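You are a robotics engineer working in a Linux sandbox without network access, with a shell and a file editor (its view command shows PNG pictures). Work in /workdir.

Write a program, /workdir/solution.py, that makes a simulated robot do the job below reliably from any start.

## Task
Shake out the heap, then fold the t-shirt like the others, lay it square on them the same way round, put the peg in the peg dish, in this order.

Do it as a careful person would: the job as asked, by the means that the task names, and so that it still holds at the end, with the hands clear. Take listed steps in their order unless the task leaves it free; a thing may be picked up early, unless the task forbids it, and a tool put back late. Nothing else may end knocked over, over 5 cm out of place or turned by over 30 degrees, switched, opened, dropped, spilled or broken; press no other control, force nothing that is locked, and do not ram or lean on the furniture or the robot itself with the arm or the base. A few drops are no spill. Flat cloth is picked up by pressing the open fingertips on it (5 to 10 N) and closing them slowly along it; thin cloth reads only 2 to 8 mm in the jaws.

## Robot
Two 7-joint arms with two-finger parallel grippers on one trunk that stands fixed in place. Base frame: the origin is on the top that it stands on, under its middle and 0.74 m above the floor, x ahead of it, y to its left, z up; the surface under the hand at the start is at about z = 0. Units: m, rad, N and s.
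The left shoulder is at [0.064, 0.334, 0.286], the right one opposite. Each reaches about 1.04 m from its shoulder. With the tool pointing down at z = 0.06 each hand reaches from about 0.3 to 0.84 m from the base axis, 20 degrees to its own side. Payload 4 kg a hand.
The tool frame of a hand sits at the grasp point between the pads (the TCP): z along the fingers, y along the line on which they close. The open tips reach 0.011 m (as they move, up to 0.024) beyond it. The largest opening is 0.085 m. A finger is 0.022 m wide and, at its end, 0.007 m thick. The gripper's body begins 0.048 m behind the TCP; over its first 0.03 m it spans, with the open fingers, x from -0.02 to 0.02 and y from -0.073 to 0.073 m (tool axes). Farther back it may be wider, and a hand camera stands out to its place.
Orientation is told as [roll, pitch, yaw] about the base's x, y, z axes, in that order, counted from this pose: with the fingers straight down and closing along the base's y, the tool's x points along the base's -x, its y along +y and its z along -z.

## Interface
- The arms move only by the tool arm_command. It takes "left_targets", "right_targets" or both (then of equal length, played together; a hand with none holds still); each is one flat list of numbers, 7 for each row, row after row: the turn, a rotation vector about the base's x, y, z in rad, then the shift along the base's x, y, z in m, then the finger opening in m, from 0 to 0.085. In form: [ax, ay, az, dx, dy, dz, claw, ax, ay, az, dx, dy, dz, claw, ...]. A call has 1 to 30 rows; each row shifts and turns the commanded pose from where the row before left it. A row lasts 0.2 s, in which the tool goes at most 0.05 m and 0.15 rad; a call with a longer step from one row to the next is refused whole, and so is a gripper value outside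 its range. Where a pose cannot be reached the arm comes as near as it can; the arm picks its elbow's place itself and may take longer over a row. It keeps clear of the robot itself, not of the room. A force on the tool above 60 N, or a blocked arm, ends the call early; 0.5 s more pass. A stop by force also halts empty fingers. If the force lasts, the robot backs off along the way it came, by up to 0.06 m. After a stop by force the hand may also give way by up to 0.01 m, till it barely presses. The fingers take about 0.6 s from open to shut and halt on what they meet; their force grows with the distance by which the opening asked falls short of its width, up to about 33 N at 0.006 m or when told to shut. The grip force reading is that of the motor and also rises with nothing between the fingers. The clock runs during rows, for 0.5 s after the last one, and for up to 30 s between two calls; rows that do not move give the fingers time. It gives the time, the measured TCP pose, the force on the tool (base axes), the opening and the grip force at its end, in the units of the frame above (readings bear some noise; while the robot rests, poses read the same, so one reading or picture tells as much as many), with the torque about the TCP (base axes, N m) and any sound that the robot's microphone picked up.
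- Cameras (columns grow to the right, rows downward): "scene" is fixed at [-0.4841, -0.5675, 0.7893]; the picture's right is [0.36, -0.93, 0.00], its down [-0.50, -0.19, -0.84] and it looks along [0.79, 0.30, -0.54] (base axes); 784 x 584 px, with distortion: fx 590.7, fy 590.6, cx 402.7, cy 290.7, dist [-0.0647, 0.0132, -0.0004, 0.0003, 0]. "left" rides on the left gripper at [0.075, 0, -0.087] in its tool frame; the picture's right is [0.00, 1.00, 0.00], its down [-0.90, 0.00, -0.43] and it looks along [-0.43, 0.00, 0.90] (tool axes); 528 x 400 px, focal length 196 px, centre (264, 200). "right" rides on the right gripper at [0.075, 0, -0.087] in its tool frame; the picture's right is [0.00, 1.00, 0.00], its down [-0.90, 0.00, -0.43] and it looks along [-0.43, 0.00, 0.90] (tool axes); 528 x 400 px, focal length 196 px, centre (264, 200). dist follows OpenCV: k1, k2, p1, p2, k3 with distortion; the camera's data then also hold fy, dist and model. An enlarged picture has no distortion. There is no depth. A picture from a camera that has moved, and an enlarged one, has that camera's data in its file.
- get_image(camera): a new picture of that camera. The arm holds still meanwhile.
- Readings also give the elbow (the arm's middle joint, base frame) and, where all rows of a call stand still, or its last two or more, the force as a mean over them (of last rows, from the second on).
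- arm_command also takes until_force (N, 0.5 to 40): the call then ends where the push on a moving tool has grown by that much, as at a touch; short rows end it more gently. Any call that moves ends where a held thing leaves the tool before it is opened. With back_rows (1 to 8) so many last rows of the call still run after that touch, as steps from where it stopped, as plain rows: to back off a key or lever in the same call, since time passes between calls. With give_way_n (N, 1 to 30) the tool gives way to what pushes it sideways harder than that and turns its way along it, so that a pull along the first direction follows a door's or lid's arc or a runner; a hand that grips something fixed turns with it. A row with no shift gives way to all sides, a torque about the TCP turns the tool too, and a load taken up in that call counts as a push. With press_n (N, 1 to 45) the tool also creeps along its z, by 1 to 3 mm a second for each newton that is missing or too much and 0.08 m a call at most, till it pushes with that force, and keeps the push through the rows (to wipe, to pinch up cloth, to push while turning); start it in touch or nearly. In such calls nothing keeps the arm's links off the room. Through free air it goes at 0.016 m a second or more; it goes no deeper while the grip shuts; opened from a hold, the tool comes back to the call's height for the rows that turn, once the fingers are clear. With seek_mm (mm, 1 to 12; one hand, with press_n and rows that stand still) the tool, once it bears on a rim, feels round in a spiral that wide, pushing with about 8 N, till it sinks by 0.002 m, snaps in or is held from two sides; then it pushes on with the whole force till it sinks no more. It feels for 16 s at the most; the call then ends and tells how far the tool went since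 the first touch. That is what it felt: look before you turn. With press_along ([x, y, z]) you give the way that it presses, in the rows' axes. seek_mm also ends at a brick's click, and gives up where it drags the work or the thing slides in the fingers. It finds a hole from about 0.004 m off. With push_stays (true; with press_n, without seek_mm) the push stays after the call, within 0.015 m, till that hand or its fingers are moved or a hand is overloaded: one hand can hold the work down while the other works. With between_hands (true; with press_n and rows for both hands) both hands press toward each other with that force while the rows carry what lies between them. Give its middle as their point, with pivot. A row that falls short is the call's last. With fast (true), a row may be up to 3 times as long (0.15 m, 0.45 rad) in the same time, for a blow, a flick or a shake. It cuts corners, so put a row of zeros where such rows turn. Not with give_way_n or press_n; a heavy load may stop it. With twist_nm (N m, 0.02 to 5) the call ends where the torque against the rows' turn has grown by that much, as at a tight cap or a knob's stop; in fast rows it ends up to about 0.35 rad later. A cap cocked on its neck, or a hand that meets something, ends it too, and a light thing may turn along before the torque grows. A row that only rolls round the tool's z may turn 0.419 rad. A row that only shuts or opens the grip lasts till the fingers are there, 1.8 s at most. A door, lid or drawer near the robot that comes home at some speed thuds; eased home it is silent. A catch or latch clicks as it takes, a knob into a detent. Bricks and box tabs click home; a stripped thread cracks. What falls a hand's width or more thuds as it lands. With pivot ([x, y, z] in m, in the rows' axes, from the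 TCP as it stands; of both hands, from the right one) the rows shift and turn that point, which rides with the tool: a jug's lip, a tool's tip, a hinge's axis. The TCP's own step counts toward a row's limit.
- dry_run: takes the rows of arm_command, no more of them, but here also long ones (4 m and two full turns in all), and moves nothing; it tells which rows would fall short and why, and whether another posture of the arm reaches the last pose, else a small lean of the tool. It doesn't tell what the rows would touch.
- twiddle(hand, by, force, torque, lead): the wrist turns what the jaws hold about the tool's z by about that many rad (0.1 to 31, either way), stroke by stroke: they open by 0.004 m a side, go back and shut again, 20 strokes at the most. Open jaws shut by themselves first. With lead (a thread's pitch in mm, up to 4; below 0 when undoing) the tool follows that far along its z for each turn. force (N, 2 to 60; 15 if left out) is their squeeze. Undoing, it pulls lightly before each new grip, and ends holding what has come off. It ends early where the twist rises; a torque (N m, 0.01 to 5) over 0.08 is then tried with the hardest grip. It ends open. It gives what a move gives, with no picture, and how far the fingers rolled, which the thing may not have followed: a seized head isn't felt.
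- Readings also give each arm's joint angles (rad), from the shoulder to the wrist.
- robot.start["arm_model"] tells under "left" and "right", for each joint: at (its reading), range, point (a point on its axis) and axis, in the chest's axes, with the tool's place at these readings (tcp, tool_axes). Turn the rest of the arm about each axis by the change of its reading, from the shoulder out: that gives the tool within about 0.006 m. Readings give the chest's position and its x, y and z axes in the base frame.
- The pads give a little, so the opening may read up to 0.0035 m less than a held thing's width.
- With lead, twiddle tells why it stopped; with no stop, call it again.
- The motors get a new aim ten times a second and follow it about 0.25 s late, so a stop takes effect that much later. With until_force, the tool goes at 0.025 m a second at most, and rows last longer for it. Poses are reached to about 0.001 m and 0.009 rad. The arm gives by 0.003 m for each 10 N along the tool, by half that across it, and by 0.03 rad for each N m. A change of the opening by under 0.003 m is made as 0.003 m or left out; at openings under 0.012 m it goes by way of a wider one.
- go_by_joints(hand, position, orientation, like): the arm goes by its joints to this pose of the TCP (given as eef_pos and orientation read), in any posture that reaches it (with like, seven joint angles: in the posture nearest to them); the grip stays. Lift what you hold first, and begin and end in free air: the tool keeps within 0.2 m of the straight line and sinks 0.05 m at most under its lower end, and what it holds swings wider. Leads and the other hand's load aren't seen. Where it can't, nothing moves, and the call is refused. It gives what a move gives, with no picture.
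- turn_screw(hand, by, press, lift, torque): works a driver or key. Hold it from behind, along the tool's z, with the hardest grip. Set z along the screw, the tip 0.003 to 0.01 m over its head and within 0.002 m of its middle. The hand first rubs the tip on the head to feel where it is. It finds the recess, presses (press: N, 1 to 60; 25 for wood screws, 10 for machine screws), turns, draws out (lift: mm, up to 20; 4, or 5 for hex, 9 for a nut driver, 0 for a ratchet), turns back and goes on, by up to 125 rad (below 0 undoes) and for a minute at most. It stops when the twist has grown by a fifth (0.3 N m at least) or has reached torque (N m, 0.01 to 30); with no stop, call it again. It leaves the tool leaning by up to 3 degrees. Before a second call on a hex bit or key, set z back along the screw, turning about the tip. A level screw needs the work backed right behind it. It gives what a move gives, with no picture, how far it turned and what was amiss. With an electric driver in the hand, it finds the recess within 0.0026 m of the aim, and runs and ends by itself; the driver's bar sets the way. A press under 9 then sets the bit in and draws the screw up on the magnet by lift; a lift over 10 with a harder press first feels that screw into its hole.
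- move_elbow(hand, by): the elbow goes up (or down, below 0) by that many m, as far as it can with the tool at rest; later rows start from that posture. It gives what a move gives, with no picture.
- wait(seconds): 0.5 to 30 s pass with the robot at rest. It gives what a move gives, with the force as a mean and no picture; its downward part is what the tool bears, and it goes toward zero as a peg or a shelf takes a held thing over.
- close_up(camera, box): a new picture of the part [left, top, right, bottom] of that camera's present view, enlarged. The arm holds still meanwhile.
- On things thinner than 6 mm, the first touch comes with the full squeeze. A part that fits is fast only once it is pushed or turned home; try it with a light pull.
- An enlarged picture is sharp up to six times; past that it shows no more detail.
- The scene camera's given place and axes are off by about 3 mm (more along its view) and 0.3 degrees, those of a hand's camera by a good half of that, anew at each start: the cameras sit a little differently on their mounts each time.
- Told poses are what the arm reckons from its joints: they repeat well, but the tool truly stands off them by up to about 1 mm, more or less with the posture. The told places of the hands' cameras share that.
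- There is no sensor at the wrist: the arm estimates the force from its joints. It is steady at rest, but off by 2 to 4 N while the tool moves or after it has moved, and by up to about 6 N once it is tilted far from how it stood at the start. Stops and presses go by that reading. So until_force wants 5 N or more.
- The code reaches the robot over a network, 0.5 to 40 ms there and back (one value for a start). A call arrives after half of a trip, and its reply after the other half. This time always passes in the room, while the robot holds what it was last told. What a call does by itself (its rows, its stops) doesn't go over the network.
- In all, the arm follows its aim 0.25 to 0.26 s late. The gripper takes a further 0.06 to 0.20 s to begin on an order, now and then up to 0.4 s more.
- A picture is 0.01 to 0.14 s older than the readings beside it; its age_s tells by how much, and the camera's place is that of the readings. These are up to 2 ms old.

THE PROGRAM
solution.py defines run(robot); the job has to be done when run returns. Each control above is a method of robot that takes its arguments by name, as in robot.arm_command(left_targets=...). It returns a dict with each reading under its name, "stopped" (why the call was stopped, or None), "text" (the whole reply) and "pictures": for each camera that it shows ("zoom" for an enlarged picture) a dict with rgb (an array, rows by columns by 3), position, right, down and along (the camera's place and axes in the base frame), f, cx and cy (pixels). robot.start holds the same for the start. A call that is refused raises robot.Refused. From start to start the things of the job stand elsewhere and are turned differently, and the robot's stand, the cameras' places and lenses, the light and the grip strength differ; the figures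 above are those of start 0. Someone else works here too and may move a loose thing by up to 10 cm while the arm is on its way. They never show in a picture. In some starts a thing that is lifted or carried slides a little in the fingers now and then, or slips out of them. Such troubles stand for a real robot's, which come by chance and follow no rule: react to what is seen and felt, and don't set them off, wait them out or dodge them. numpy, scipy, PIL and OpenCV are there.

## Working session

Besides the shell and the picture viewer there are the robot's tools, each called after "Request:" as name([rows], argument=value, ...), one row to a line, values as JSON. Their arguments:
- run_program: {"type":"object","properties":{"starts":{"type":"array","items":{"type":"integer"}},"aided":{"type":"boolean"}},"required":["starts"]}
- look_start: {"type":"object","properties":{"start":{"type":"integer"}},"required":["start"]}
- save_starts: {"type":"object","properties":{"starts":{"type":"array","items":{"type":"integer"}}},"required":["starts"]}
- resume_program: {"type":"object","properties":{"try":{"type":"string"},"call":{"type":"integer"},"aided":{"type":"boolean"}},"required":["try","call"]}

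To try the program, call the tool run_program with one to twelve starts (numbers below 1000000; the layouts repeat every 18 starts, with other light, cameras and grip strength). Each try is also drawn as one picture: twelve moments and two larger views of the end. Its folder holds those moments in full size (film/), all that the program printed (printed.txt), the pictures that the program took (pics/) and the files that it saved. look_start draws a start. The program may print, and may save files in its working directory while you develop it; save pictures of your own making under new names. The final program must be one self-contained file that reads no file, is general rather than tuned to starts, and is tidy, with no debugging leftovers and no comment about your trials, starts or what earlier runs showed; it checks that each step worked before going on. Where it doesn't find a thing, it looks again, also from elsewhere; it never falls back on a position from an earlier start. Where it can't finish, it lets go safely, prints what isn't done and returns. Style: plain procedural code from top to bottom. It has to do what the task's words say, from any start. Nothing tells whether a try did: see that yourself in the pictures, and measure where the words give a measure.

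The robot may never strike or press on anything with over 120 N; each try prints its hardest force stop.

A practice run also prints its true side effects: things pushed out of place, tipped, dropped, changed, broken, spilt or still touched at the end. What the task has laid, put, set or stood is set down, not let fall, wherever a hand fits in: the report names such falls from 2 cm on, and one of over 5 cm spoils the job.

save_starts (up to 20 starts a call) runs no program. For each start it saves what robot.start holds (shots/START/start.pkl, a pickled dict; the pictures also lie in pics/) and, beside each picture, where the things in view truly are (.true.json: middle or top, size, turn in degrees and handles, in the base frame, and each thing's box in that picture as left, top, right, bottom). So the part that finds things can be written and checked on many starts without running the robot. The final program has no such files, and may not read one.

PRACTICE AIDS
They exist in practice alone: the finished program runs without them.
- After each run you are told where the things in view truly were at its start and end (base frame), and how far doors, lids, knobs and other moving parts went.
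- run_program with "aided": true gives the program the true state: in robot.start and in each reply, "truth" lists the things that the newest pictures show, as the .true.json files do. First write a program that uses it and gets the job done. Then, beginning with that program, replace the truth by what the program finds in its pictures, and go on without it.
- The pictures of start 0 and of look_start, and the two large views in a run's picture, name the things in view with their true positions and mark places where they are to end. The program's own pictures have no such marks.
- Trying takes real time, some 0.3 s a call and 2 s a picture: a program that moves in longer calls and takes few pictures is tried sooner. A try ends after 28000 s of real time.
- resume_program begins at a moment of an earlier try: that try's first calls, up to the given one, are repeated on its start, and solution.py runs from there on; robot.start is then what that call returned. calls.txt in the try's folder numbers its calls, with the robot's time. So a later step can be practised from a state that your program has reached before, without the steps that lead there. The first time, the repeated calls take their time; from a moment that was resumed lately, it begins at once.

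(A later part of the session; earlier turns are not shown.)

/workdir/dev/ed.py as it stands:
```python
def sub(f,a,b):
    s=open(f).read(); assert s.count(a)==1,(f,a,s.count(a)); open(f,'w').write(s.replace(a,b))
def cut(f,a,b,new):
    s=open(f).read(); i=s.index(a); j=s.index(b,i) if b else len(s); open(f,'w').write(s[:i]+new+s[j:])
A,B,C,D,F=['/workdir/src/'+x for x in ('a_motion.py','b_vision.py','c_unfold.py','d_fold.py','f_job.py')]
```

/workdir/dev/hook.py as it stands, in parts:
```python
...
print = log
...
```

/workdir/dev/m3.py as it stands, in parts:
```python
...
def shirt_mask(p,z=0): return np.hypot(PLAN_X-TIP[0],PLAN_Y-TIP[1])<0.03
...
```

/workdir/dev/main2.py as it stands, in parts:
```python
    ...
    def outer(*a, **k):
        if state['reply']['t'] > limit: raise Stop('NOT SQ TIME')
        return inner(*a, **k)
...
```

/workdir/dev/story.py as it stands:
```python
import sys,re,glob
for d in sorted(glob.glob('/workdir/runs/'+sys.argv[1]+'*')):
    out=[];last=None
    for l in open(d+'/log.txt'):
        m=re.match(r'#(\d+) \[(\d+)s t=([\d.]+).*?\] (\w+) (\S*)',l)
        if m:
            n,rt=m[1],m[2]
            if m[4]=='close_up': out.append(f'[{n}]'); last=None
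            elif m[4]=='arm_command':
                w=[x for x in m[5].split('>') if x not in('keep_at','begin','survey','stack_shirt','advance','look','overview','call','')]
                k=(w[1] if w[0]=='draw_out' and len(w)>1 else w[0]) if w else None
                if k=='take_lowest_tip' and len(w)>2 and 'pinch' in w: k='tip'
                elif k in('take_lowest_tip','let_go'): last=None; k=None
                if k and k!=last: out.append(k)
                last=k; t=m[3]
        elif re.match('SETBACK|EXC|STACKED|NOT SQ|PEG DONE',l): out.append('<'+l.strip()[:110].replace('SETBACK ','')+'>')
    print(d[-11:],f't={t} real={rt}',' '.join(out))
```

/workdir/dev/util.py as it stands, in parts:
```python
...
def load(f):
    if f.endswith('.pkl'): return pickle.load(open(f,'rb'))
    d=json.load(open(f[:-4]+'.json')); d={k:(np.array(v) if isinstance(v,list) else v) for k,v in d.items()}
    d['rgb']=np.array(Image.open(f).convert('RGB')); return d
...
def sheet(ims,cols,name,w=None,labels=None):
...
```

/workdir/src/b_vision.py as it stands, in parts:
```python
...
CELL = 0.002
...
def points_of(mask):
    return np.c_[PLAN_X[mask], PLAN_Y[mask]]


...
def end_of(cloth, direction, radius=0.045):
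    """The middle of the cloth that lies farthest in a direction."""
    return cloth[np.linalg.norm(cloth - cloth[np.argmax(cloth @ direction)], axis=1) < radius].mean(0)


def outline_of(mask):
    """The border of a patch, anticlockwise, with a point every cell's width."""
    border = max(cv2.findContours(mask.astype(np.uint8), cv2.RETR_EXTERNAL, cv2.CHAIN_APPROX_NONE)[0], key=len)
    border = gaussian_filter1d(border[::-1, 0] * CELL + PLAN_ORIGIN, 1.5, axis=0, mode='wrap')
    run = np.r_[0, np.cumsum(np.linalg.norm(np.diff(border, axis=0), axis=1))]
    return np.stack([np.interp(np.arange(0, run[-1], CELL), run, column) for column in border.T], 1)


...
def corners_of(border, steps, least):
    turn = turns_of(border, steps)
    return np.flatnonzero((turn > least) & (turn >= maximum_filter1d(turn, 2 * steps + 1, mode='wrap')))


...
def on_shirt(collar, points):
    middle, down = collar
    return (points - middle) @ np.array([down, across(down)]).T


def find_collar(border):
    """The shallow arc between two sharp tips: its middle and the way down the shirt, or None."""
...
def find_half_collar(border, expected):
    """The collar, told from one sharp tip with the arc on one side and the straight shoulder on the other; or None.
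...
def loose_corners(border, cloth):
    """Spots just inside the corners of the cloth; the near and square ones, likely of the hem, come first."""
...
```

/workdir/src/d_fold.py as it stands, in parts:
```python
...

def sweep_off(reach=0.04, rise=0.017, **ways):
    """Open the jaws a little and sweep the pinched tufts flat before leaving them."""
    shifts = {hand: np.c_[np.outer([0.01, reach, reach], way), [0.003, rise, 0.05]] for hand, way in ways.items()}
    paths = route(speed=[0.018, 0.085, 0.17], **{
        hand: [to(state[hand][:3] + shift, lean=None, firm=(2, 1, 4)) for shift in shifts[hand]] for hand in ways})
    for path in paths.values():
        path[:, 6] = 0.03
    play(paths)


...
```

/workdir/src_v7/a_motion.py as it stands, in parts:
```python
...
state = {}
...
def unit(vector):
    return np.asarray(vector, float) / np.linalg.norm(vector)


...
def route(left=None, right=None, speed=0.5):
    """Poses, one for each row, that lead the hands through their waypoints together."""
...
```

View /workdir/v/a.png

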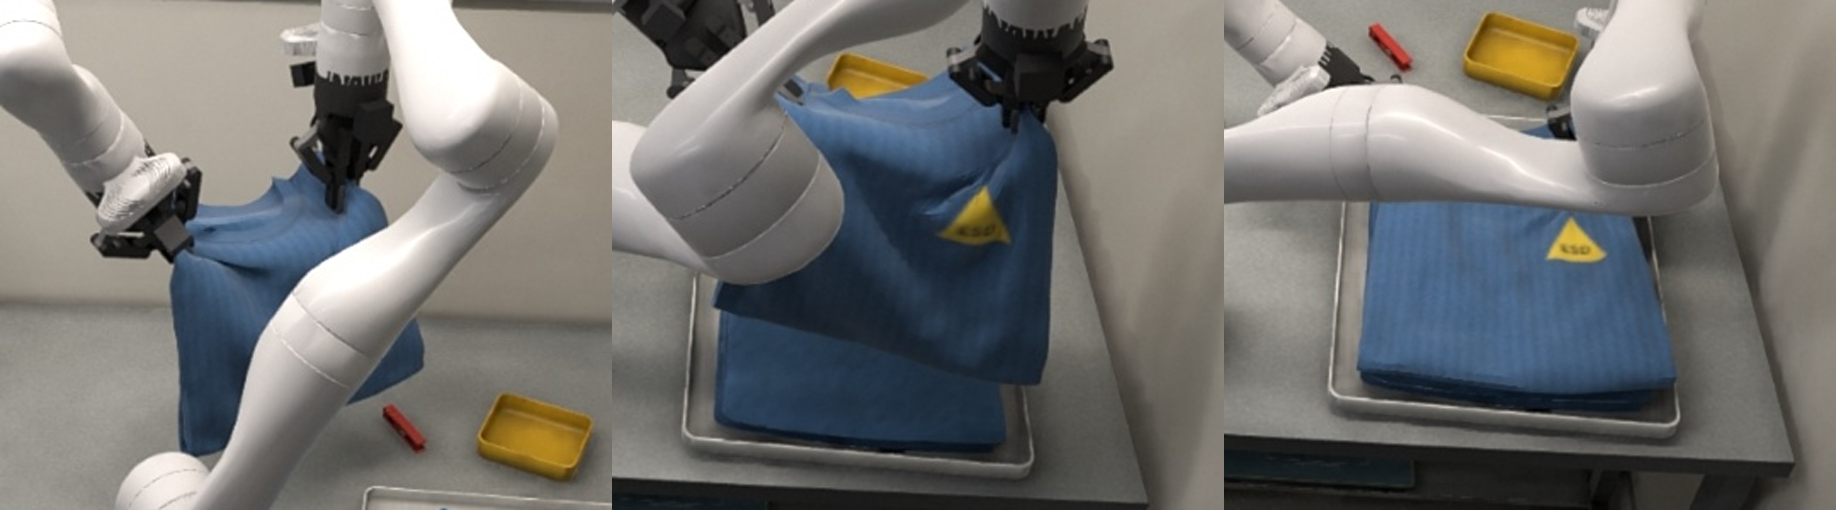

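```bash
cd /workdir && python - <<'P'
exec(open('dev/ed.py').read())
cut(D,'def sweep_off','    paths = route(speed=[0.018','''def sweep_off(reach=0.04, **ways):
    """Open the jaws a little and sweep the pinched tufts flat with the trailing fingertips before leaving them."""
    shifts = {}
    for hand, way in ways.items():
        rise = 0.017 + 0.015 * min(state[hand][3:5] @ way, 0)
        shifts[hand] = np.c_[np.outer([0.01, reach, reach], way), [max(0.003, rise - 0.05 + reach * 0.75), rise, 0.05]]
''')
P
python dev/story.py 030 | cut -c1-420; grep -h -B4 "^SETBACK" runs/029*/log.txt runs/030*/log.txt | grep -B4 "left the" | cut -c1-210 | head -50
```

```text
30_start107 t=191.3 real=2108 view_tray [7] take_heap tip tip lay_out [27] hang_again [41] hang_again [55] hang_again [69] <NOT SQ TIME>
030_start90 t=180.9 real=2112 view_tray [6] take_heap tip tip lay_out [26] open_diagonal [34] lay_open [42] fold_sides [51] fold_in_half [58] view_tray [63] lift_folded lay_on_pile square_on_pile [78] <NOT SQUARE> <NOT SQ TIME>
030_start91 t=263.1 real=3009 view_tray [6] take_heap tip tip tip lay_out [32] open_diagonal [40] lay_open <stopped in row 9 (left hand): the held thing left the tool; the commanded pose is now the measured one> put_down [48] hang_again [61] hang_again [74] open_diagonal [82] lay_open [90] <NOT SQ TIME>
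030_start92 t=205.8 real=2462 view_tray [6] take_heap <the right hand has no cloth> put_down [14] take_heap tip tip tip tip lay_out [46] open_diagonal [54] hang_again [67] open_diagonal [75] <NOT SQ TIME>
030_start98 t=192.3 real=2388 view_tray [6] take_heap tip tip lay_out [26] hang_again [39] open_diagonal <stopped in row 12 (right hand): the held thing left the tool; the commanded pose is now the measured o> put_down [47] hang_again [60] hang_again [74] <NOT SQ TIME>
030_start99 t=253.6 real=2735 view_tray [7] take_heap tip tip lay_out [29] hang_again [43] open_diagonal [52] lay_open [61] fold_sides [70] fold_in_half [77] view_tray [82] lift_folded lay_on_pile square_on_pile [97] square_on_pile [104] <NOT SQUARE> <NOT SQ TIME>
SEE area 0.214 collar None
#48 [2379s t=124.1 cpu=0.07] arm_command keep_at>stack_shirt>advance>hang_again>pinch rows=9 stop=stopped in row 9 (right hand): the held thing left the tool; the commanded pose is now the measured one 
     r [ 0.25  -0.321  0.024] o=[-0.33  0.  ] F=[-0.3, -3.8, 5.5] w=0.0608 f=0.3 q=[ 0.42  0.67  0.54  2.39 -0.58  0.58  0.66]
     !! stopped in row 9 (right hand) the held thing left the tool; the commanded pose is now the measured one
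SETBACK stopped in row 9 (right hand): the held thing left the tool; the commanded pose is now the measured one
--
     !! stops so far 1, the hardest at 60 N
     !! stopped in row 3 (left hand) the force on the tool passed its limit at 60 N (the readings are from after the stop); the commanded pose is now the measured one
SETBACK stopped in row 3 (left hand): the force on the tool passed its limit at 60 N (the readings are from after the stop); the commanded pose is now the measured one
--
#97 [6594s t=293.6 cpu=0.15] arm_command keep_at>stack_shirt>advance>hang_again>draw_out>lay_out rows=15 stop=stopped in row 13 (left hand): the held thing left the tool; the commanded pose is now the measured 
     l [0.54  0.284 0.082] o=[0.12 0.54] F=[-1.4, -3.8, -2.7] w=0.0 f=30.1 q=[0.55 0.78 0.16 1.69 0.6  0.91 0.76] 
     r [ 0.539 -0.487  0.082] o=[-0.13 -0.24] F=[-0.3, -0.8, 1.1] w=0.0036 f=8.9 q=[-0.13  0.76  0.04  1.54  0.28  0.95  1.51]
     !! stopped in row 13 (left hand) the held thing left the tool; the commanded pose is now the measured one
SETBACK stopped in row 13 (left hand): the held thing left the tool; the commanded pose is now the measured one
--
#58 [3355s t=167.0 cpu=0.12] arm_command keep_at>stack_shirt>advance>lay_open>lay_out rows=20 stop=stopped in row 10 (left hand): the held thing left the tool; the commanded pose is now the measured one 
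     l [0.239 0.125 0.593] o=[-0.09 -0.54] F=[-0.2, 0.7, 0.2] w=0.0 f=28.9 q=[ 1.08 -0.23  0.58  1.24 -0.44  1.86  0.5 ] 
     r [ 0.296 -0.471  0.594] o=[0.46 0.15] F=[-1.6, -0.9, -2.7] w=0.0036 f=35.8 q=[-0.23 -0.21  0.58  1.19 -0.36  1.88 -0.92]
     !! stopped in row 10 (left hand) the held thing left the tool; the commanded pose is now the measured one
SETBACK stopped in row 10 (left hand): the held thing left the tool; the commanded pose is now the measured one
--
     l [0.199 0.1   0.418] o=[-0.18 -0.69] F=[-1.2, -3.0, -0.8] w=0.0504 f=0.0 q=[ 2.44  0.35  2.72  2.04 -0.82  1.86  1.4 ] 
     r [ 0.482 -0.136  0.092] o=[-0.04 -0.27] F=[0.5, -1.2, -1.1] w=0.0504 f=0.1 q=[ 1.18  1.01  1.16  1.6  -0.68  1.22 -0.87]
SETBACK the shirt was not on the table
--
#43 [1620s t=129.2 cpu=0.09] arm_command keep_at>stack_shirt>advance>lay_open>lay_out rows=15 stop=stopped in row 9 (left hand): the held thing left the tool; the commanded pose is now the measured one 
     l [0.171 0.252 0.588] o=[0.75 0.16] F=[2.0, -1.0, -2.0] w=0.0 f=17.8 q=[ 0.7  -0.55 -0.6   1.53  0.6   1.89  0.6 ] 
     r [ 0.321 -0.379  0.587] o=[ 0.43 -0.82] F=[-0.5, -1.4, -1.9] w=0.0059 f=3.9 q=[ 0.35 -0.19 -0.5   1.72  1.08  1.91  0.56]
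     !! stopped in row 9 (left hand) the held thing left the tool; the commanded pose is now the measured one
SETBACK stopped in row 9 (left hand): the held thing left the tool; the commanded pose is now the measured one
--
     l [0.19  0.108 0.38 ] o=[-0.2   0.08] F=[0.2, 0.3, 0.2] w=0.0851 f=0.1 q=[ 1.25 -0.02  0.34  1.66 -0.11  1.68  0.23] 
     r [0.47  0.023 0.68 ] o=[0.55 0.72] F=[-0.9, 0.3, 2.3] w=0.0 f=33.4 q=[ 1.09 -0.08  0.53  1.29 -0.39  0.86  0.34]
SETBACK the right hand has no cloth
--
#42 [1456s t=112.8 cpu=0.11] arm_command keep_at>stack_shirt>advance>open_diagonal>lay_open>lay_out rows=17 stop=stopped in row 12 (right hand): the held thing left the tool; the commanded pose is now the measu
     l [0.17  0.243 0.515] o=[0.78 0.07] F=[-4.5, -1.1, 1.3] w=0.0043 f=5.2 q=[ 0.93 -0.6  -0.6   1.82  0.59  1.76  0.06] 
     r [ 0.323 -0.388  0.516] o=[0.51 0.57] F=[-0.6, 3.5, 3.0] w=0.0 f=22.1 q=[ 0.02 -0.28  0.85  1.68 -0.66  1.69 -0.43]
     !! stopped in row 12 (right hand) the held thing left the tool; the commanded pose is now the measured one
SETBACK stopped in row 12 (right hand): the held thing left the tool; the commanded pose is now the measured one
```

```bash
cd /workdir && cat dev/big.py | head -30; python dev/big.py 0.0022 5 030 107#27 107#41 107#55 107#69 98#26 98#39 98#47 98#60 98#74 91#48 91#61 91#74 91#82 91#90 92#75
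```

```text
exec(open('/workdir/dev/ev.py').read())
# big.py res cols run start#n ...
res,cols=float(sys.argv[1]),int(sys.argv[2]); ims=[]
for a in sys.argv[4:]:
    s,n=a.split('#'); f=glob.glob(f'/workdir/runs/{sys.argv[3]}_start{s}/p{int(n):03d}*')[0]
    p=load(f); state['corner']=p['corner']; state['tray']=p['corner']-[0.36,0.925]; m=shirt_mask(p); b=outline_of(m); c=find_collar(b) or find_half_collar(b,True)
    q=points_of(m); lo,hi=q.min(0)-0.02,q.max(0)+0.02
    im=top(p,0.005,(lo[0],hi[0]),(lo[1],hi[1]),res,grid=False); im=np.clip((im.astype(float)-np.median(top(p,0.005,*[(v-0.05,v+0.05) for v in q.mean(0)],0.002,False),axis=(0,1)))*2.2+[70,100,140],0,255).astype('u1')
    cv2.putText(im,a,(2,12),0,0.45,(255,0,0)); T=p.get('truth'); px=lambda x:(int((hi[1]-x[1])/res),int((hi[0]-x[0])/res))
    if T:
        for k,x in zip('HHSSN',list(T['own_corners'])+[T['neck']]): cv2.putText(im,k,(px(x)[0]-3,px(x)[1]+3),0,0.35,(255,60,255))
    ims.append(im)
    if c:
        cv2.line(im,px(c[0]),px(c[0]+0.06*c[1]),(0,255,0)); ax,L,fl=folded_shape(b,c)
        if fl<0.08: print(a,f'L={L:.3f} flaw={fl:.3f} off={on_shirt(ax,c[0])[1]:.3f}',' '.join('%.0f/%.0f'%tuple(1000*edges_at(ax,b,a*L)) for a in (0.12,0.3,0.5,0.7,0.88)),'top',T and T['top_z'])
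sheet(ims,cols,'/workdir/v/a.png')
91#82 L=0.649 flaw=0.068 off=0.065 -210/213 -206/199 -176/187 -166/174 -147/149 top 0.052
91#90 L=0.680 flaw=0.078 off=0.078 -191/197 -201/194 -188/192 -192/192 -196/194 top 0.025
```

View /workdir/v/a.png

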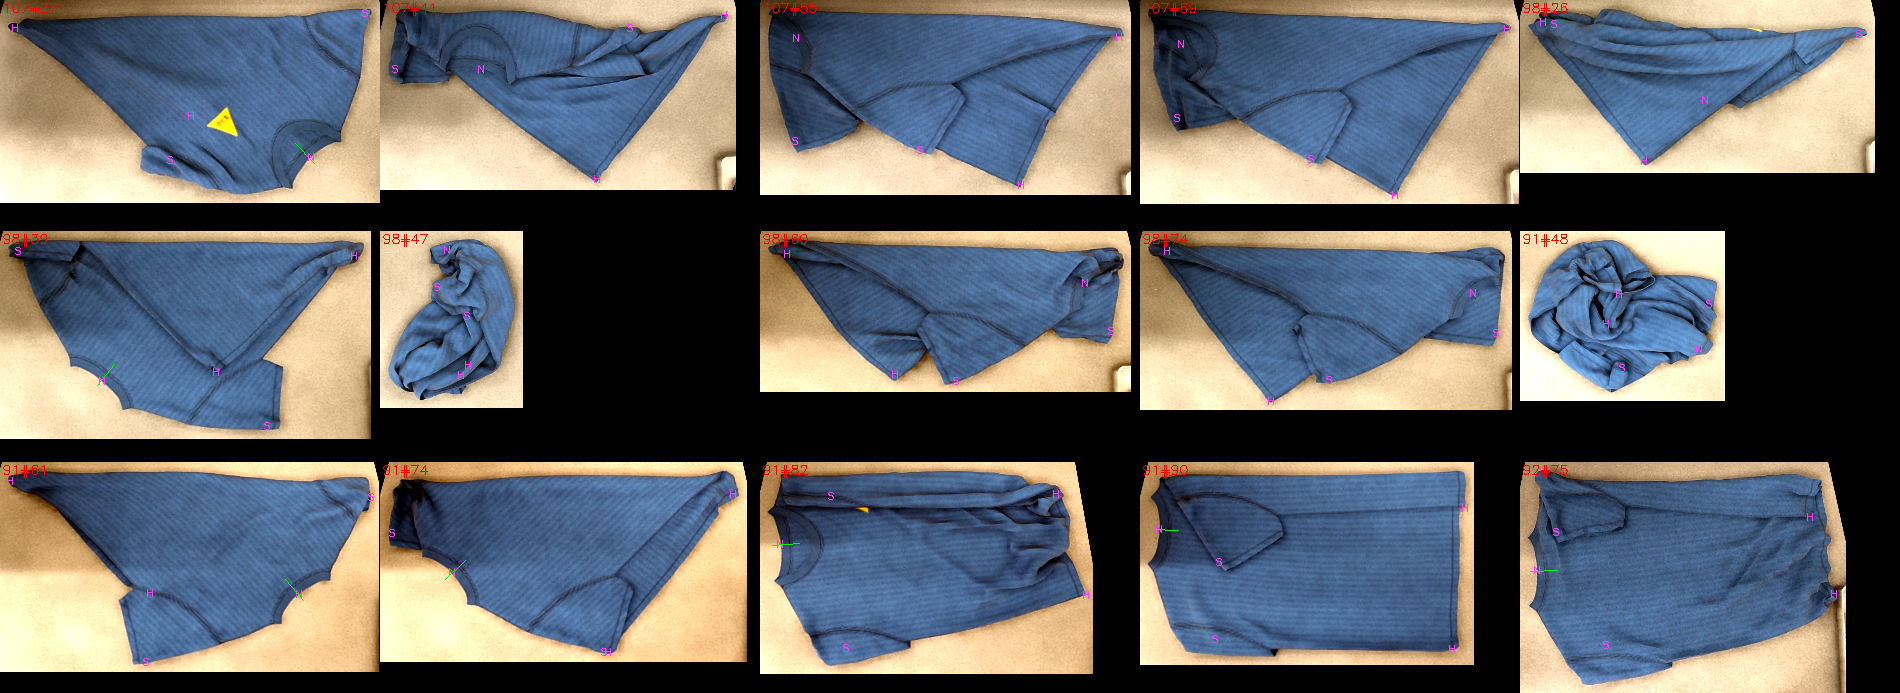

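```bash
cd /workdir && cat dev/ev.py; cat > dev/g1.py <<'P'
exec(open('/workdir/dev/ev.py').read())
ims=[]
for f in sorted(glob.glob('/workdir/runs/02[6-9]*/p*look_rightz.pkl')+glob.glob('/workdir/runs/030*/p*look_rightz.pkl')):
    p=load(f); state['corner']=p['corner']; state['tray']=p['corner']-[0.36,0.925]; m=shirt_mask(p); b=outline_of(m); q=points_of(m)
    if len(q)*CELL**2<0.075: continue
    c=find_collar(b) or find_half_collar(b,False)
    if c: continue
    res=0.003; lo,hi=np.array([0.1,-0.56]),np.array([0.66,0.34])
    im=top(p,0.005,(lo[0],hi[0]),(lo[1],hi[1]),res,grid=False); im=np.clip(im*1.5,0,255).astype('u1')
    px=lambda x:(int((hi[1]-x[1])/res),int((hi[0]-x[0])/res))
    cv2.putText(im,f.split('/')[3][:3]+' '+f.split('start')[1].split('/')[0]+'#'+os.path.basename(f)[1:4],(2,12),0,0.45,(255,0,0)); T=p.get('truth')
    if T:
        for k,x in zip('HHSSN',list(T['own_corners'])+[T['neck']]): cv2.putText(im,k,(px(x)[0]-3,px(x)[1]+3),0,0.35,(255,60,255))
    for i,s in enumerate(loose_corners(b,q)): cv2.putText(im,str(i),(px(s)[0]-3,px(s)[1]+3),0,0.4,(255,255,0))
    ims.append(im)
sheet(ims,6,'/workdir/v/a.png')
p=load(glob.glob('/workdir/runs/030_start92/p075*')[0]); state['corner']=p['corner']; state['tray']=p['corner']-[0.36,0.925]; b=outline_of(shirt_mask(p)); c=find_collar(b)
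print(state['tray'],c,[(b[i],on_shirt(c,b[i])) for i in corners_of(b,12,0.5)])
P
python dev/g1.py
```

```text
import sys; sys.path.insert(0,'/workdir/dev'); from util import *
exec(''.join(open('/workdir/src/'+f).read() for f in ('a_motion.py','b_vision.py','c_unfold.py','d_fold.py','f_job.py')))
np.set_printoptions(precision=3,suppress=True,linewidth=200)
def dataset(pat='*'):
    out=[];last=None
    for f in sorted(glob.glob(f'/workdir/runs/{pat}/p*look_rightz.pkl')):
        p=load(f); T=p.get('truth'); state['corner']=p['corner']; state['tray']=p['corner']-[0.36,0.925]; state['setbacks']=0; state['layings']=1; m=shirt_mask(p)
        if m.sum()*CELL**2<0.06: continue
        if last is not None and (m^last).sum()<0.04*m.sum(): continue
        last=m; p['name']=f.split('/')[-2].replace('_start','/')+'#'+f.split('/p')[-1][:3]; p['mask']=m; out.append(p)
    return out
def tile(p,marks=(),res=0.0034,lines=()):
    w,e=p['corner']; x=(w-0.66,w); y=(e-1.02,e)
    im=top(p,0.005,x,y,res,grid=False)[:int(0.66/res),:int(1.016/res)].copy(); T=p.get('truth')
    q=lambda c:(int((y[1]-c[1])/res),int((x[1]-c[0])/res))
    if T:
        for k,c in zip('HHSSN',list(T['own_corners'])+[T['neck']]): cv2.putText(im,k,(q(c)[0]-3,q(c)[1]+3),0,0.35,(255,60,255))
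    for c,col in marks: cv2.circle(im,q(c),3,col,-1)
    for l,col in lines: cv2.polylines(im,[np.array([q(c) for c in l])],False,col)
    cv2.putText(im,p['name'],(2,im.shape[0]-5),0,0.45,(255,255,0)); return im
[ 0.38  -0.452] (array([0.399, 0.223]), array([ 0.024, -1.   ])) [(array([ 0.344, -0.449]), array([ 0.671, -0.071])), (array([ 0.405, -0.436]), array([ 0.659, -0.01 ])), (array([ 0.471, -0.436]), array([0.66 , 0.057])), (array([ 0.6  , -0.413]), array([0.641, 0.185])), (array([0.612, 0.211]), array([0.017, 0.212])), (array([0.474, 0.225]), array([-0.   ,  0.075])), (array([0.324, 0.222]), array([ 0.   , -0.075])), (array([0.154, 0.105]), array([ 0.113, -0.248])), (array([ 0.187, -0.077]), array([ 0.295, -0.219]))]
```

View /workdir/v/a.png

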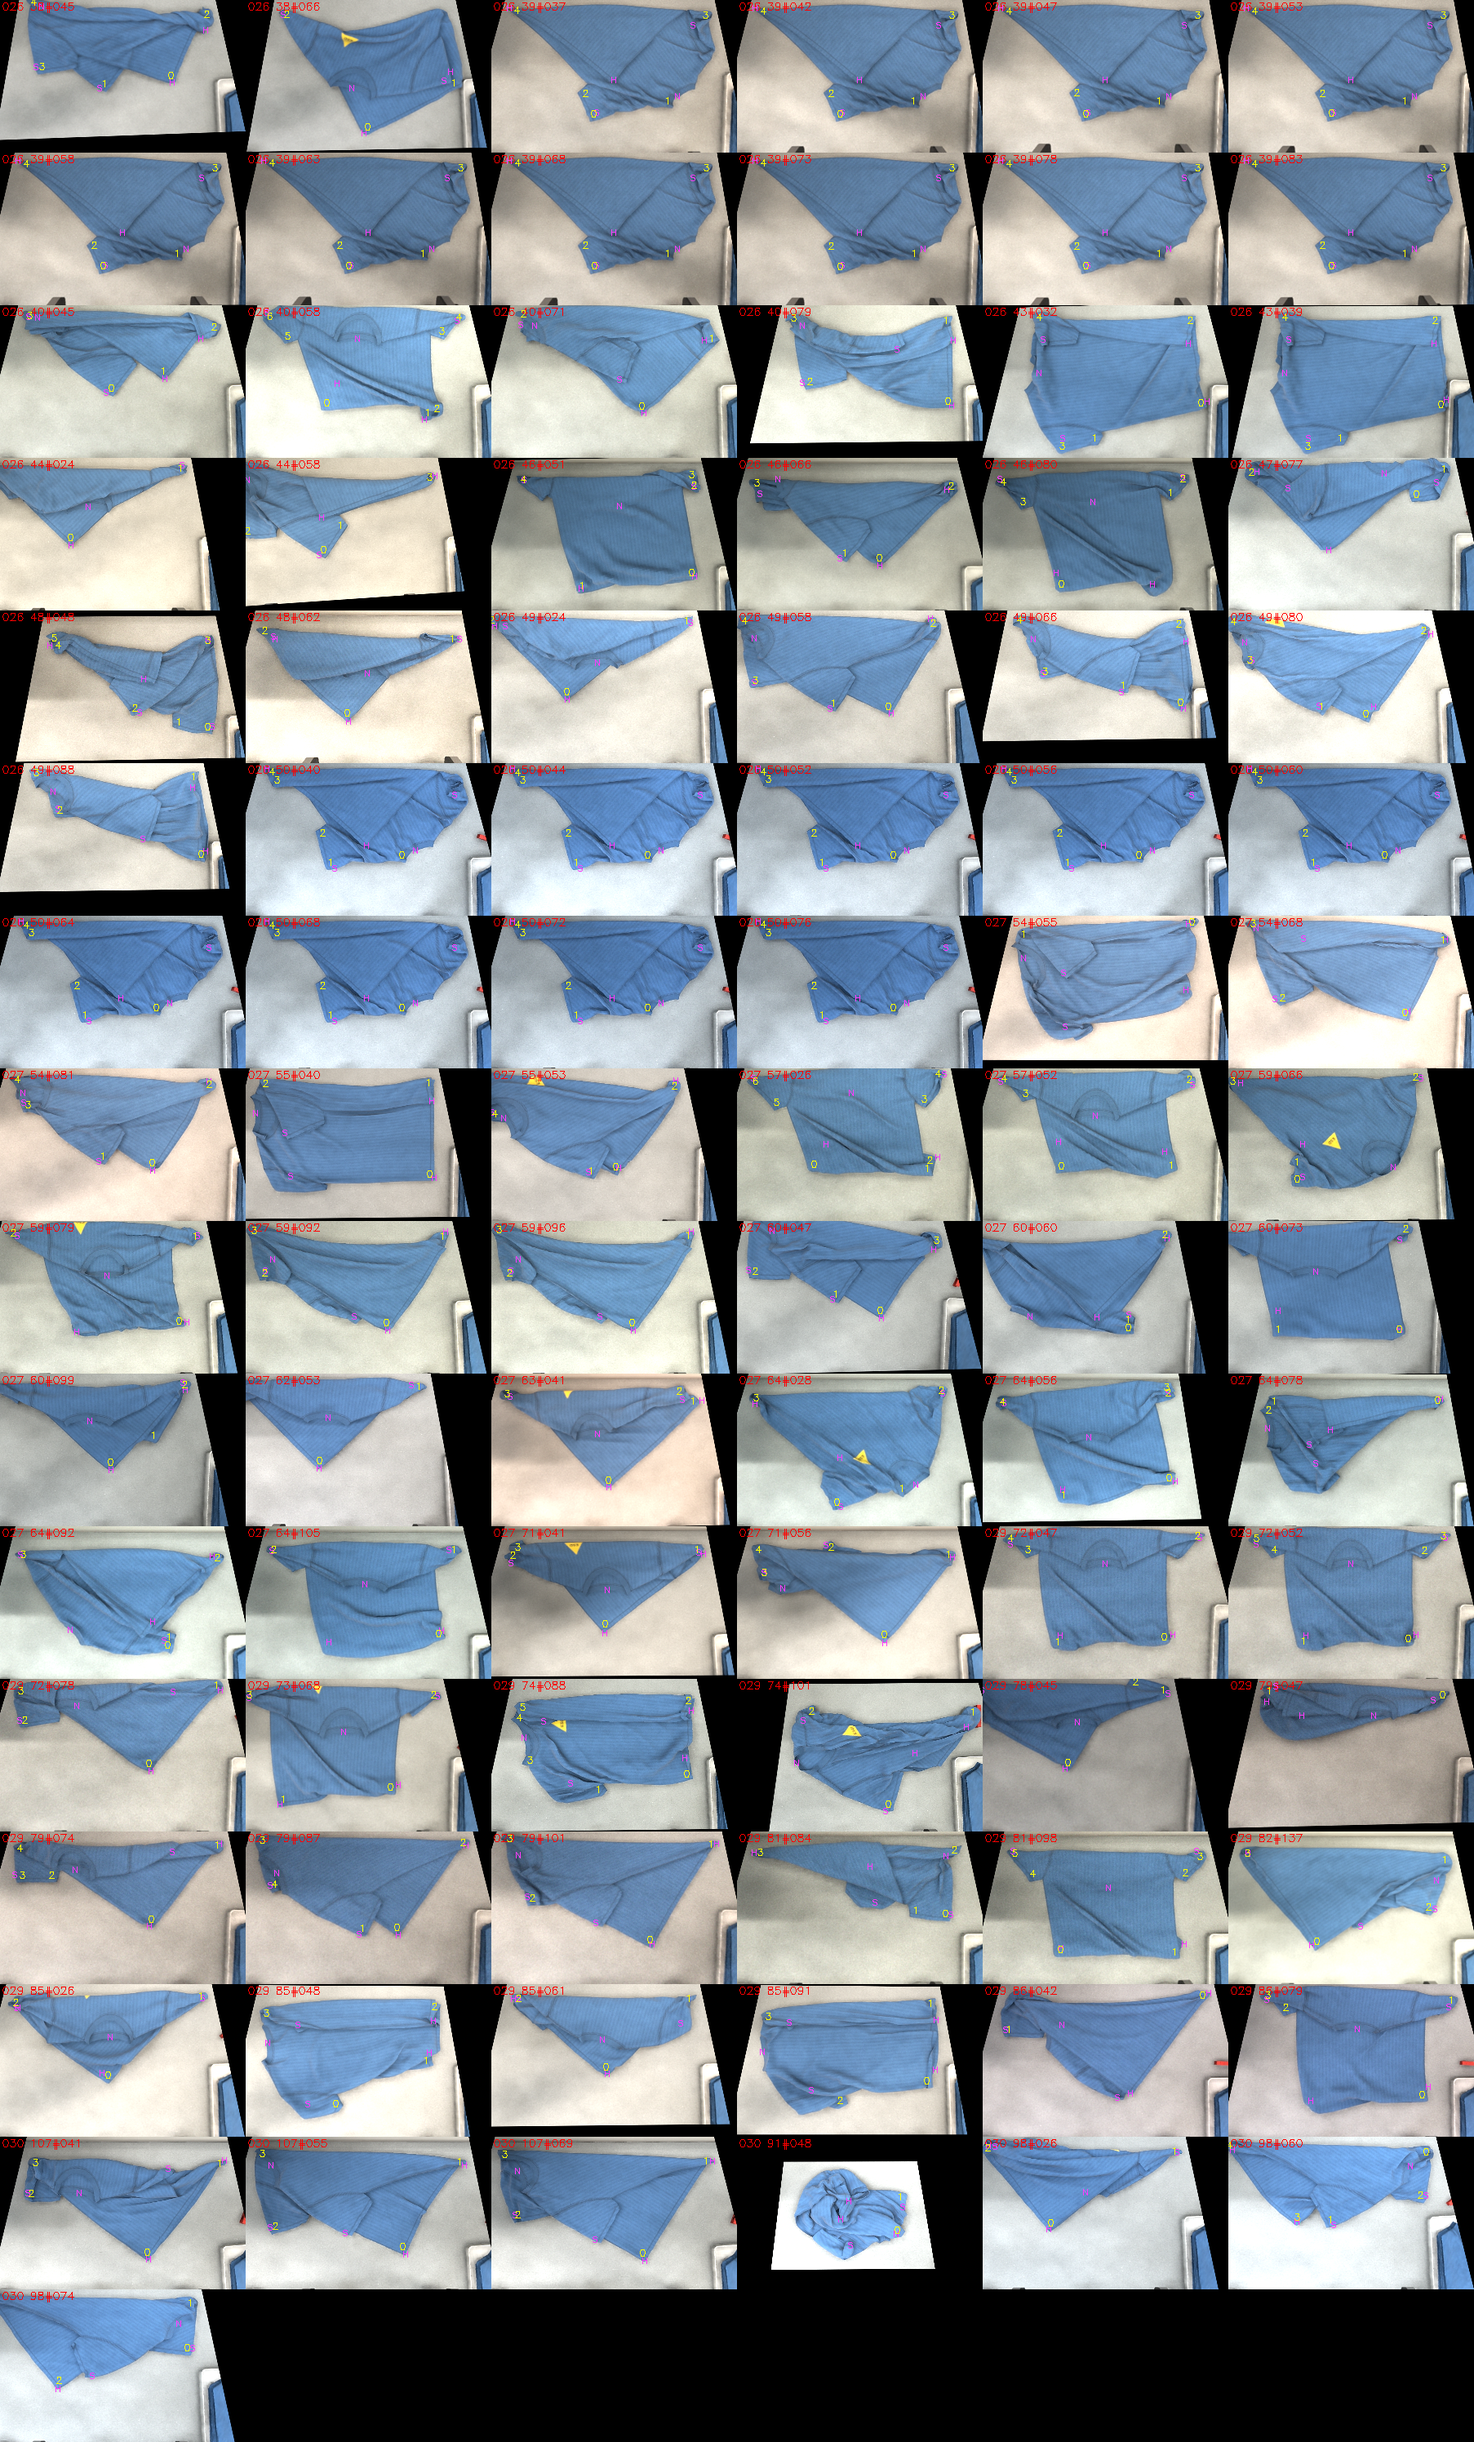

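```bash
cd /workdir && cat > dev/g2.py <<'P'
exec(open('/workdir/dev/ev.py').read())
import re
log=lambda *a:None
rows=[]
def kind(p):
    state['corner']=p['corner']; state['tray']=p['corner']-[0.36,0.925]; m=shirt_mask(p); b=outline_of(m); q=points_of(m); c=find_collar(b) or find_half_collar(b,False); T=p['truth']
    F=np.array(list(T['own_corners'])+[T['neck']])[:,:2]
    ends=[end_of(q,unit([1.5,s]),0.02) for s in (1,-1)]
    g=['' .join(k for k,x in zip('HHSSN',F) if np.linalg.norm(x-e)<(0.13 if k=='N' else 0.075)) or '?' for e in ends]
    return ('C ' if c else '- ')+'/'.join(g), F, c
for R in sorted(glob.glob('/workdir/runs/02[679]_*')+glob.glob('/workdir/runs/030_*')):
    L=open(R+'/log.txt').read().split('\n#'); looks=sorted(glob.glob(R+'/p*look_rightz.pkl'))
    for f,g in zip(looks,looks[1:]):
        a,b=[int(os.path.basename(x)[1:4]) for x in (f,g)]
        seg=[l for l in L if re.match(r'\d+ ',l) and a<int(l.split()[0])<b]
        if not any('draw_out>lay_out' in l for l in seg) or any('SETBACK' in l for l in seg): continue
        p,q=load(f),load(g)
        if not p.get('truth') or not q.get('truth'): continue
        k0,F,c=kind(p); k1=kind(q)[0]
        pin=next((l for l in seg if 'hang_again>pinch' in l),None); tips=sum('take_lowest_tip>pinch' in l for l in seg)//2
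        lens=re.findall(r'SEE length ([\d.]+)',' '.join(seg))
        if pin:
            h,xyz=re.search(r'\n +([lr]) \[([^\]]*)\]',pin).groups(); x=np.array(xyz.split(),float)[:2]; d=np.linalg.norm(F-x,axis=1)
            what=h+':'+('shoulder' if c else 'HHSSN'[d.argmin()] if d.min()<0.07 else '?')
        else: what='heap'
        rows.append((what,tips,k1,lens[0][:4] if lens else '',k0,R[-11:].split('_')[0][-2:]+'/'+R.split('start')[1]+'#%d'%b))
for r in sorted(rows): print(*r,sep=' | ')
P
python dev/g2.py
```

```text
heap | 1 | - H/S |  | C ?/H | 26/47#77
heap | 1 | - H/S |  | C H/S | 26/39#37
heap | 1 | - H/S |  | C H/S | 26/50#40
heap | 1 | - HS/S |  | - H/N | 26/48#62
heap | 1 | - N/H |  | - N/? | 26/49#80
heap | 1 | - N/H |  | C ?/? | 26/38#45
heap | 1 | - N/H |  | C S/? | 26/44#58
heap | 1 | - N/H |  | C S/? | 26/49#58
heap | 1 | - S/S |  | - HS/N | 26/46#51
heap | 1 | - S/S |  | - SN/? | 26/40#58
heap | 1 | - S/S |  | - SN/H | 26/46#80
heap | 1 | - SN/? |  | C ?/? | 26/40#45
heap | 1 | - SN/H |  | - S/S | 26/40#71
heap | 1 | - SN/H |  | - S/S | 26/46#66
heap | 1 | C ?/H |  | C ?/? | 26/36#45
heap | 1 | C ?/H |  | C ?/? | 26/36#66
heap | 1 | C ?/H |  | C ?/H | 26/47#45
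heap | 1 | C ?/H |  | C S/H | 26/36#87
heap | 1 | C H/? |  | C H/? | 26/45#68
heap | 1 | C H/? |  | C H/S | 26/45#54
heap | 1 | C H/S |  | C H/? | 26/45#82
heap | 1 | C H/S |  | C H/? | 26/48#39
heap | 1 | C H/S |  | C H/S | 26/45#40
heap | 1 | C S/H |  | - ?/? | 26/43#52
heap | 1 | C S/H |  | - H/S | 26/47#90
heap | 1 | C S/H |  | - HS/S | 26/44#37
heap | 1 | C S/H |  | - HS/S | 26/48#76
heap | 1 | C S/H |  | - HS/S | 26/49#37
heap | 1 | C S/H |  | - N/H | 26/38#58
heap | 1 | C S/H |  | - S/? | 26/38#79
heap | 2 | - H/N | 0.72 | - SN/? | 29/82#137
heap | 2 | - H/S |  | - H/H | 27/59#66
heap | 2 | - H/S |  | - S/HS | 27/64#28
heap | 2 | - HS/S |  | - S/HS | 26/49#24
heap | 2 | - HS/S |  | - S/S | 26/44#24
heap | 2 | - HS/S | 0.65 | - S/HS | 30/98#26
heap | 2 | - HS/S | 0.67 | - S/HS | 29/85#26
heap | 2 | - S/S |  | - S/HS | 27/57#26
heap | 2 | C ?/H |  | - HN/N | 26/36#24
heap | 2 | C ?/H |  | - HN/N | 26/38#24
heap | 2 | C ?/H |  | - HN/N | 26/40#24
heap | 2 | C ?/H |  | - HN/N | 26/43#24
heap | 2 | C ?/H |  | - HN/N | 26/47#24
heap | 2 | C ?/H |  | - HN/N | 27/54#26
heap | 2 | C ?/H |  | - HN/N | 27/56#27
heap | 2 | C ?/H |  | - HN/N | 27/59#27
heap | 2 | C ?/H | 0.62 | - HN/N | 29/79#26
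heap | 2 | C ?/H | 0.66 | - HN/N | 30/90#26
heap | 2 | C ?/H | 0.67 | - HN/N | 29/77#26
heap | 2 | C ?/H | 0.68 | - HN/N | 29/72#26
heap | 2 | C ?/H | 0.71 | - HN/N | 29/73#26
heap | 2 | C ?/H | 0.73 | - HN/N | 29/74#27
heap | 2 | C H/? |  | - S/HS | 26/48#26
heap | 2 | C H/? |  | - S/S | 27/69#26
heap | 2 | C H/S |  | - S/HS | 26/39#24
heap | 2 | C H/S |  | - S/HS | 26/50#26
heap | 2 | C H/S |  | - S/HS | 27/63#28
heap | 2 | C H/S |  | - S/HS | 27/70#27
heap | 2 | C H/S |  | - S/S | 26/45#26
heap | 2 | C H/S |  | - S/S | 26/46#24
heap | 2 | C H/S |  | - S/S | 27/71#27
heap | 2 | C H/S | 0.71 | - S/HS | 29/86#28
heap | 2 | C H/S | 0.72 | - S/HS | 29/89#28
heap | 2 | C H/S | 0.74 | - S/HS | 29/88#27
heap | 2 | C H/S | 0.75 | - S/HS | 29/81#27
heap | 2 | C H/S | 0.76 | - S/HS | 30/107#27
heap | 2 | C H/S | 0.78 | - S/HS | 29/82#27
heap | 2 | C H/S | 0.79 | - S/S | 30/99#29
heap | 2 | C HS/S |  | - S/HS | 27/62#26
heap | 2 | C S/H |  | - N/H | 26/44#77
heap | 2 | C S/H |  | - S/S | 27/60#26
heap | 3 | C ?/? |  | - HN/N | 27/55#32
heap | 3 | C H/? | 0.61 | - S/HS | 29/78#32
heap | 3 | C S/H | 0.76 | - HN/N | 30/91#32
heap | 4 | C S/H | 0.71 | - N/N | 30/92#46
l:? | 1 | C ?/S |  | - S/S | 27/57#66
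l:? | 1 | C H/S |  | - S/S | 27/60#86
l:H | 1 | C H/S | 0.72 | - S/S | 29/72#65
l:S | 1 | - S/H |  | - N/H | 27/60#60
l:S | 1 | - S/S |  | - H/S | 27/59#79
l:S | 1 | C S/H |  | - N/H | 27/54#94
l:shoulder | 1 | - ?/H | 0.64 | C H/S | 30/107#41
l:shoulder | 1 | - ?/H | 0.65 | C H/S | 29/86#42
l:shoulder | 1 | - ?/H | 0.69 | C H/S | 29/79#74
l:shoulder | 1 | - ?/H | 0.70 | C H/S | 29/72#78
l:shoulder | 1 | - S/HS |  | C H/S | 27/60#99
l:shoulder | 1 | - S/HS |  | C H/S | 27/71#41
l:shoulder | 1 | - S/S |  | C H/S | 27/63#41
l:shoulder | 1 | - S/S |  | C H/S | 27/64#56
l:shoulder | 1 | C ?/H | 0.62 | C H/S | 30/99#43
l:shoulder | 1 | C ?/H | 0.63 | C H/S | 29/82#41
l:shoulder | 1 | C ?/H | 0.66 | C H/S | 30/91#74
l:shoulder | 1 | C ?/H | 0.67 | C H/S | 29/81#41
l:shoulder | 1 | C ?/H | 0.68 | C H/S | 29/89#42
l:shoulder | 1 | C ?/H | 0.72 | C ?/H | 29/73#47
l:shoulder | 1 | C ?/H | 0.73 | C N/? | 29/73#104
l:shoulder | 1 | C ?/H | 0.76 | C N/H | 30/92#67
l:shoulder | 1 | C S/H |  | C ?/H | 27/54#47
l:shoulder | 1 | C S/H |  | C ?/S | 27/57#79
l:shoulder | 1 | C S/H |  | C H/? | 27/69#39
l:shoulder | 1 | C S/H |  | C H/S | 27/70#41
l:shoulder | 1 | C S/H |  | C N/H | 27/56#48
l:shoulder | 1 | C S/H |  | C N/H | 27/56#69
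l:shoulder | 1 | C S/H |  | C N/H | 27/56#90
l:shoulder | 1 | C S/H | 0.62 | C H/S | 29/77#93
l:shoulder | 2 | C S/H | 0.70 | C H/S | 29/88#49
r:? | 1 | - H/N | 0.73 | - H/N | 30/98#74
r:? | 1 | - HS/? | 0.59 | - N/H | 29/85#61
r:H | 1 | - ?/H |  | - N/? | 27/55#53
r:H | 1 | - ?/H |  | - S/HS | 27/71#56
r:H | 1 | - ?/H |  | - S/S | 27/59#92
r:H | 1 | - ?/H | 0.73 | - ?/H | 29/79#87
r:H | 1 | - N/H |  | - N/H | 27/54#68
r:H | 1 | - N/H |  | - N/H | 27/54#81
r:H | 1 | - N/H | 0.74 | - ?/H | 29/79#101
r:H | 1 | - N/H | 0.74 | - N/H | 30/107#69
r:H | 1 | - N/H | 0.75 | - ?/H | 30/107#55
r:H | 1 | - S/H |  | - N/H | 27/64#92
r:H | 1 | C ?/H |  | - ?/H | 27/71#70
r:H | 1 | C ?/H |  | - S/S | 27/63#56
r:H | 1 | C ?/H | 0.72 | - S/S | 29/78#58
r:H | 1 | C ?/H | 0.73 | - ?/H | 29/86#56
r:H | 1 | C ?/H | 0.79 | - ?/H | 29/72#92
r:H | 1 | C S/H |  | - HS/S | 27/62#66
r:H | 1 | C S/H |  | - S/S | 27/57#39
r:H | 1 | C S/H |  | - S/S | 27/64#69
r:H | 1 | C S/H | 0.71 | - S/S | 29/73#82
r:H | 1 | C S/H | 0.74 | - ?/H | 29/85#104
r:H | 1 | C S/H | 0.74 | - HS/S | 30/98#39
r:H | 1 | C S/H | 0.75 | - HS/S | 29/85#40
r:H | 1 | C S/H | 0.77 | - S/S | 29/86#93
r:H | 1 | C S/H | 0.78 | - HS/? | 29/85#75
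r:N | 1 | - H/N | 0.69 | - N/N | 30/98#60
r:S | 1 | - S/S |  | - S/H | 27/60#73
r:S | 1 | - S/S |  | - S/H | 27/64#105
r:S | 1 | - S/S | 0.67 | - H/N | 29/81#98
r:S | 1 | C H/S |  | - H/S | 27/64#42
r:S | 1 | C H/S | 0.74 | - HS/S | 29/79#60
r:S | 1 | C H/S | 0.75 | - ?/S | 30/91#61
r:S | 2 | - H/N | 0.73 | - H/H | 29/81#84
r:shoulder | 1 | - HS/S |  | C S/H | 27/62#53
r:shoulder | 1 | - HS/S | 0.60 | C ?/H | 29/79#47
r:shoulder | 1 | - N/H |  | C N/? | 27/60#47
r:shoulder | 1 | - S/S |  | C S/H | 27/57#52
r:shoulder | 1 | - S/S | 0.67 | C N/H | 29/73#68
r:shoulder | 1 | - S/S | 0.69 | C ?/H | 29/86#79
r:shoulder | 1 | - S/S | 0.69 | C H/? | 29/78#45
r:shoulder | 1 | - S/S | 0.72 | C ?/H | 29/72#47
r:shoulder | 1 | C ?/H |  | C S/H | 27/57#92
r:shoulder | 1 | C ?/H | 0.76 | C ?/? | 29/88#93
r:shoulder | 1 | C ?/H | 0.77 | C ?/H | 29/88#71
r:shoulder | 1 | C H/S | 0.62 | C N/H | 29/77#47
r:shoulder | 1 | C H/S | 0.70 | C H/S | 29/77#61
r:shoulder | 1 | C S/H |  | C HS/S | 27/62#39
r:shoulder | 1 | C S/H |  | C N/H | 27/56#111
r:shoulder | 1 | C S/H | 0.75 | C ?/H | 29/81#54
r:shoulder | 1 | C S/H | 0.77 | C N/H | 29/74#48
r:shoulder | 2 | C H/S | 0.72 | C H/S | 29/77#80
```

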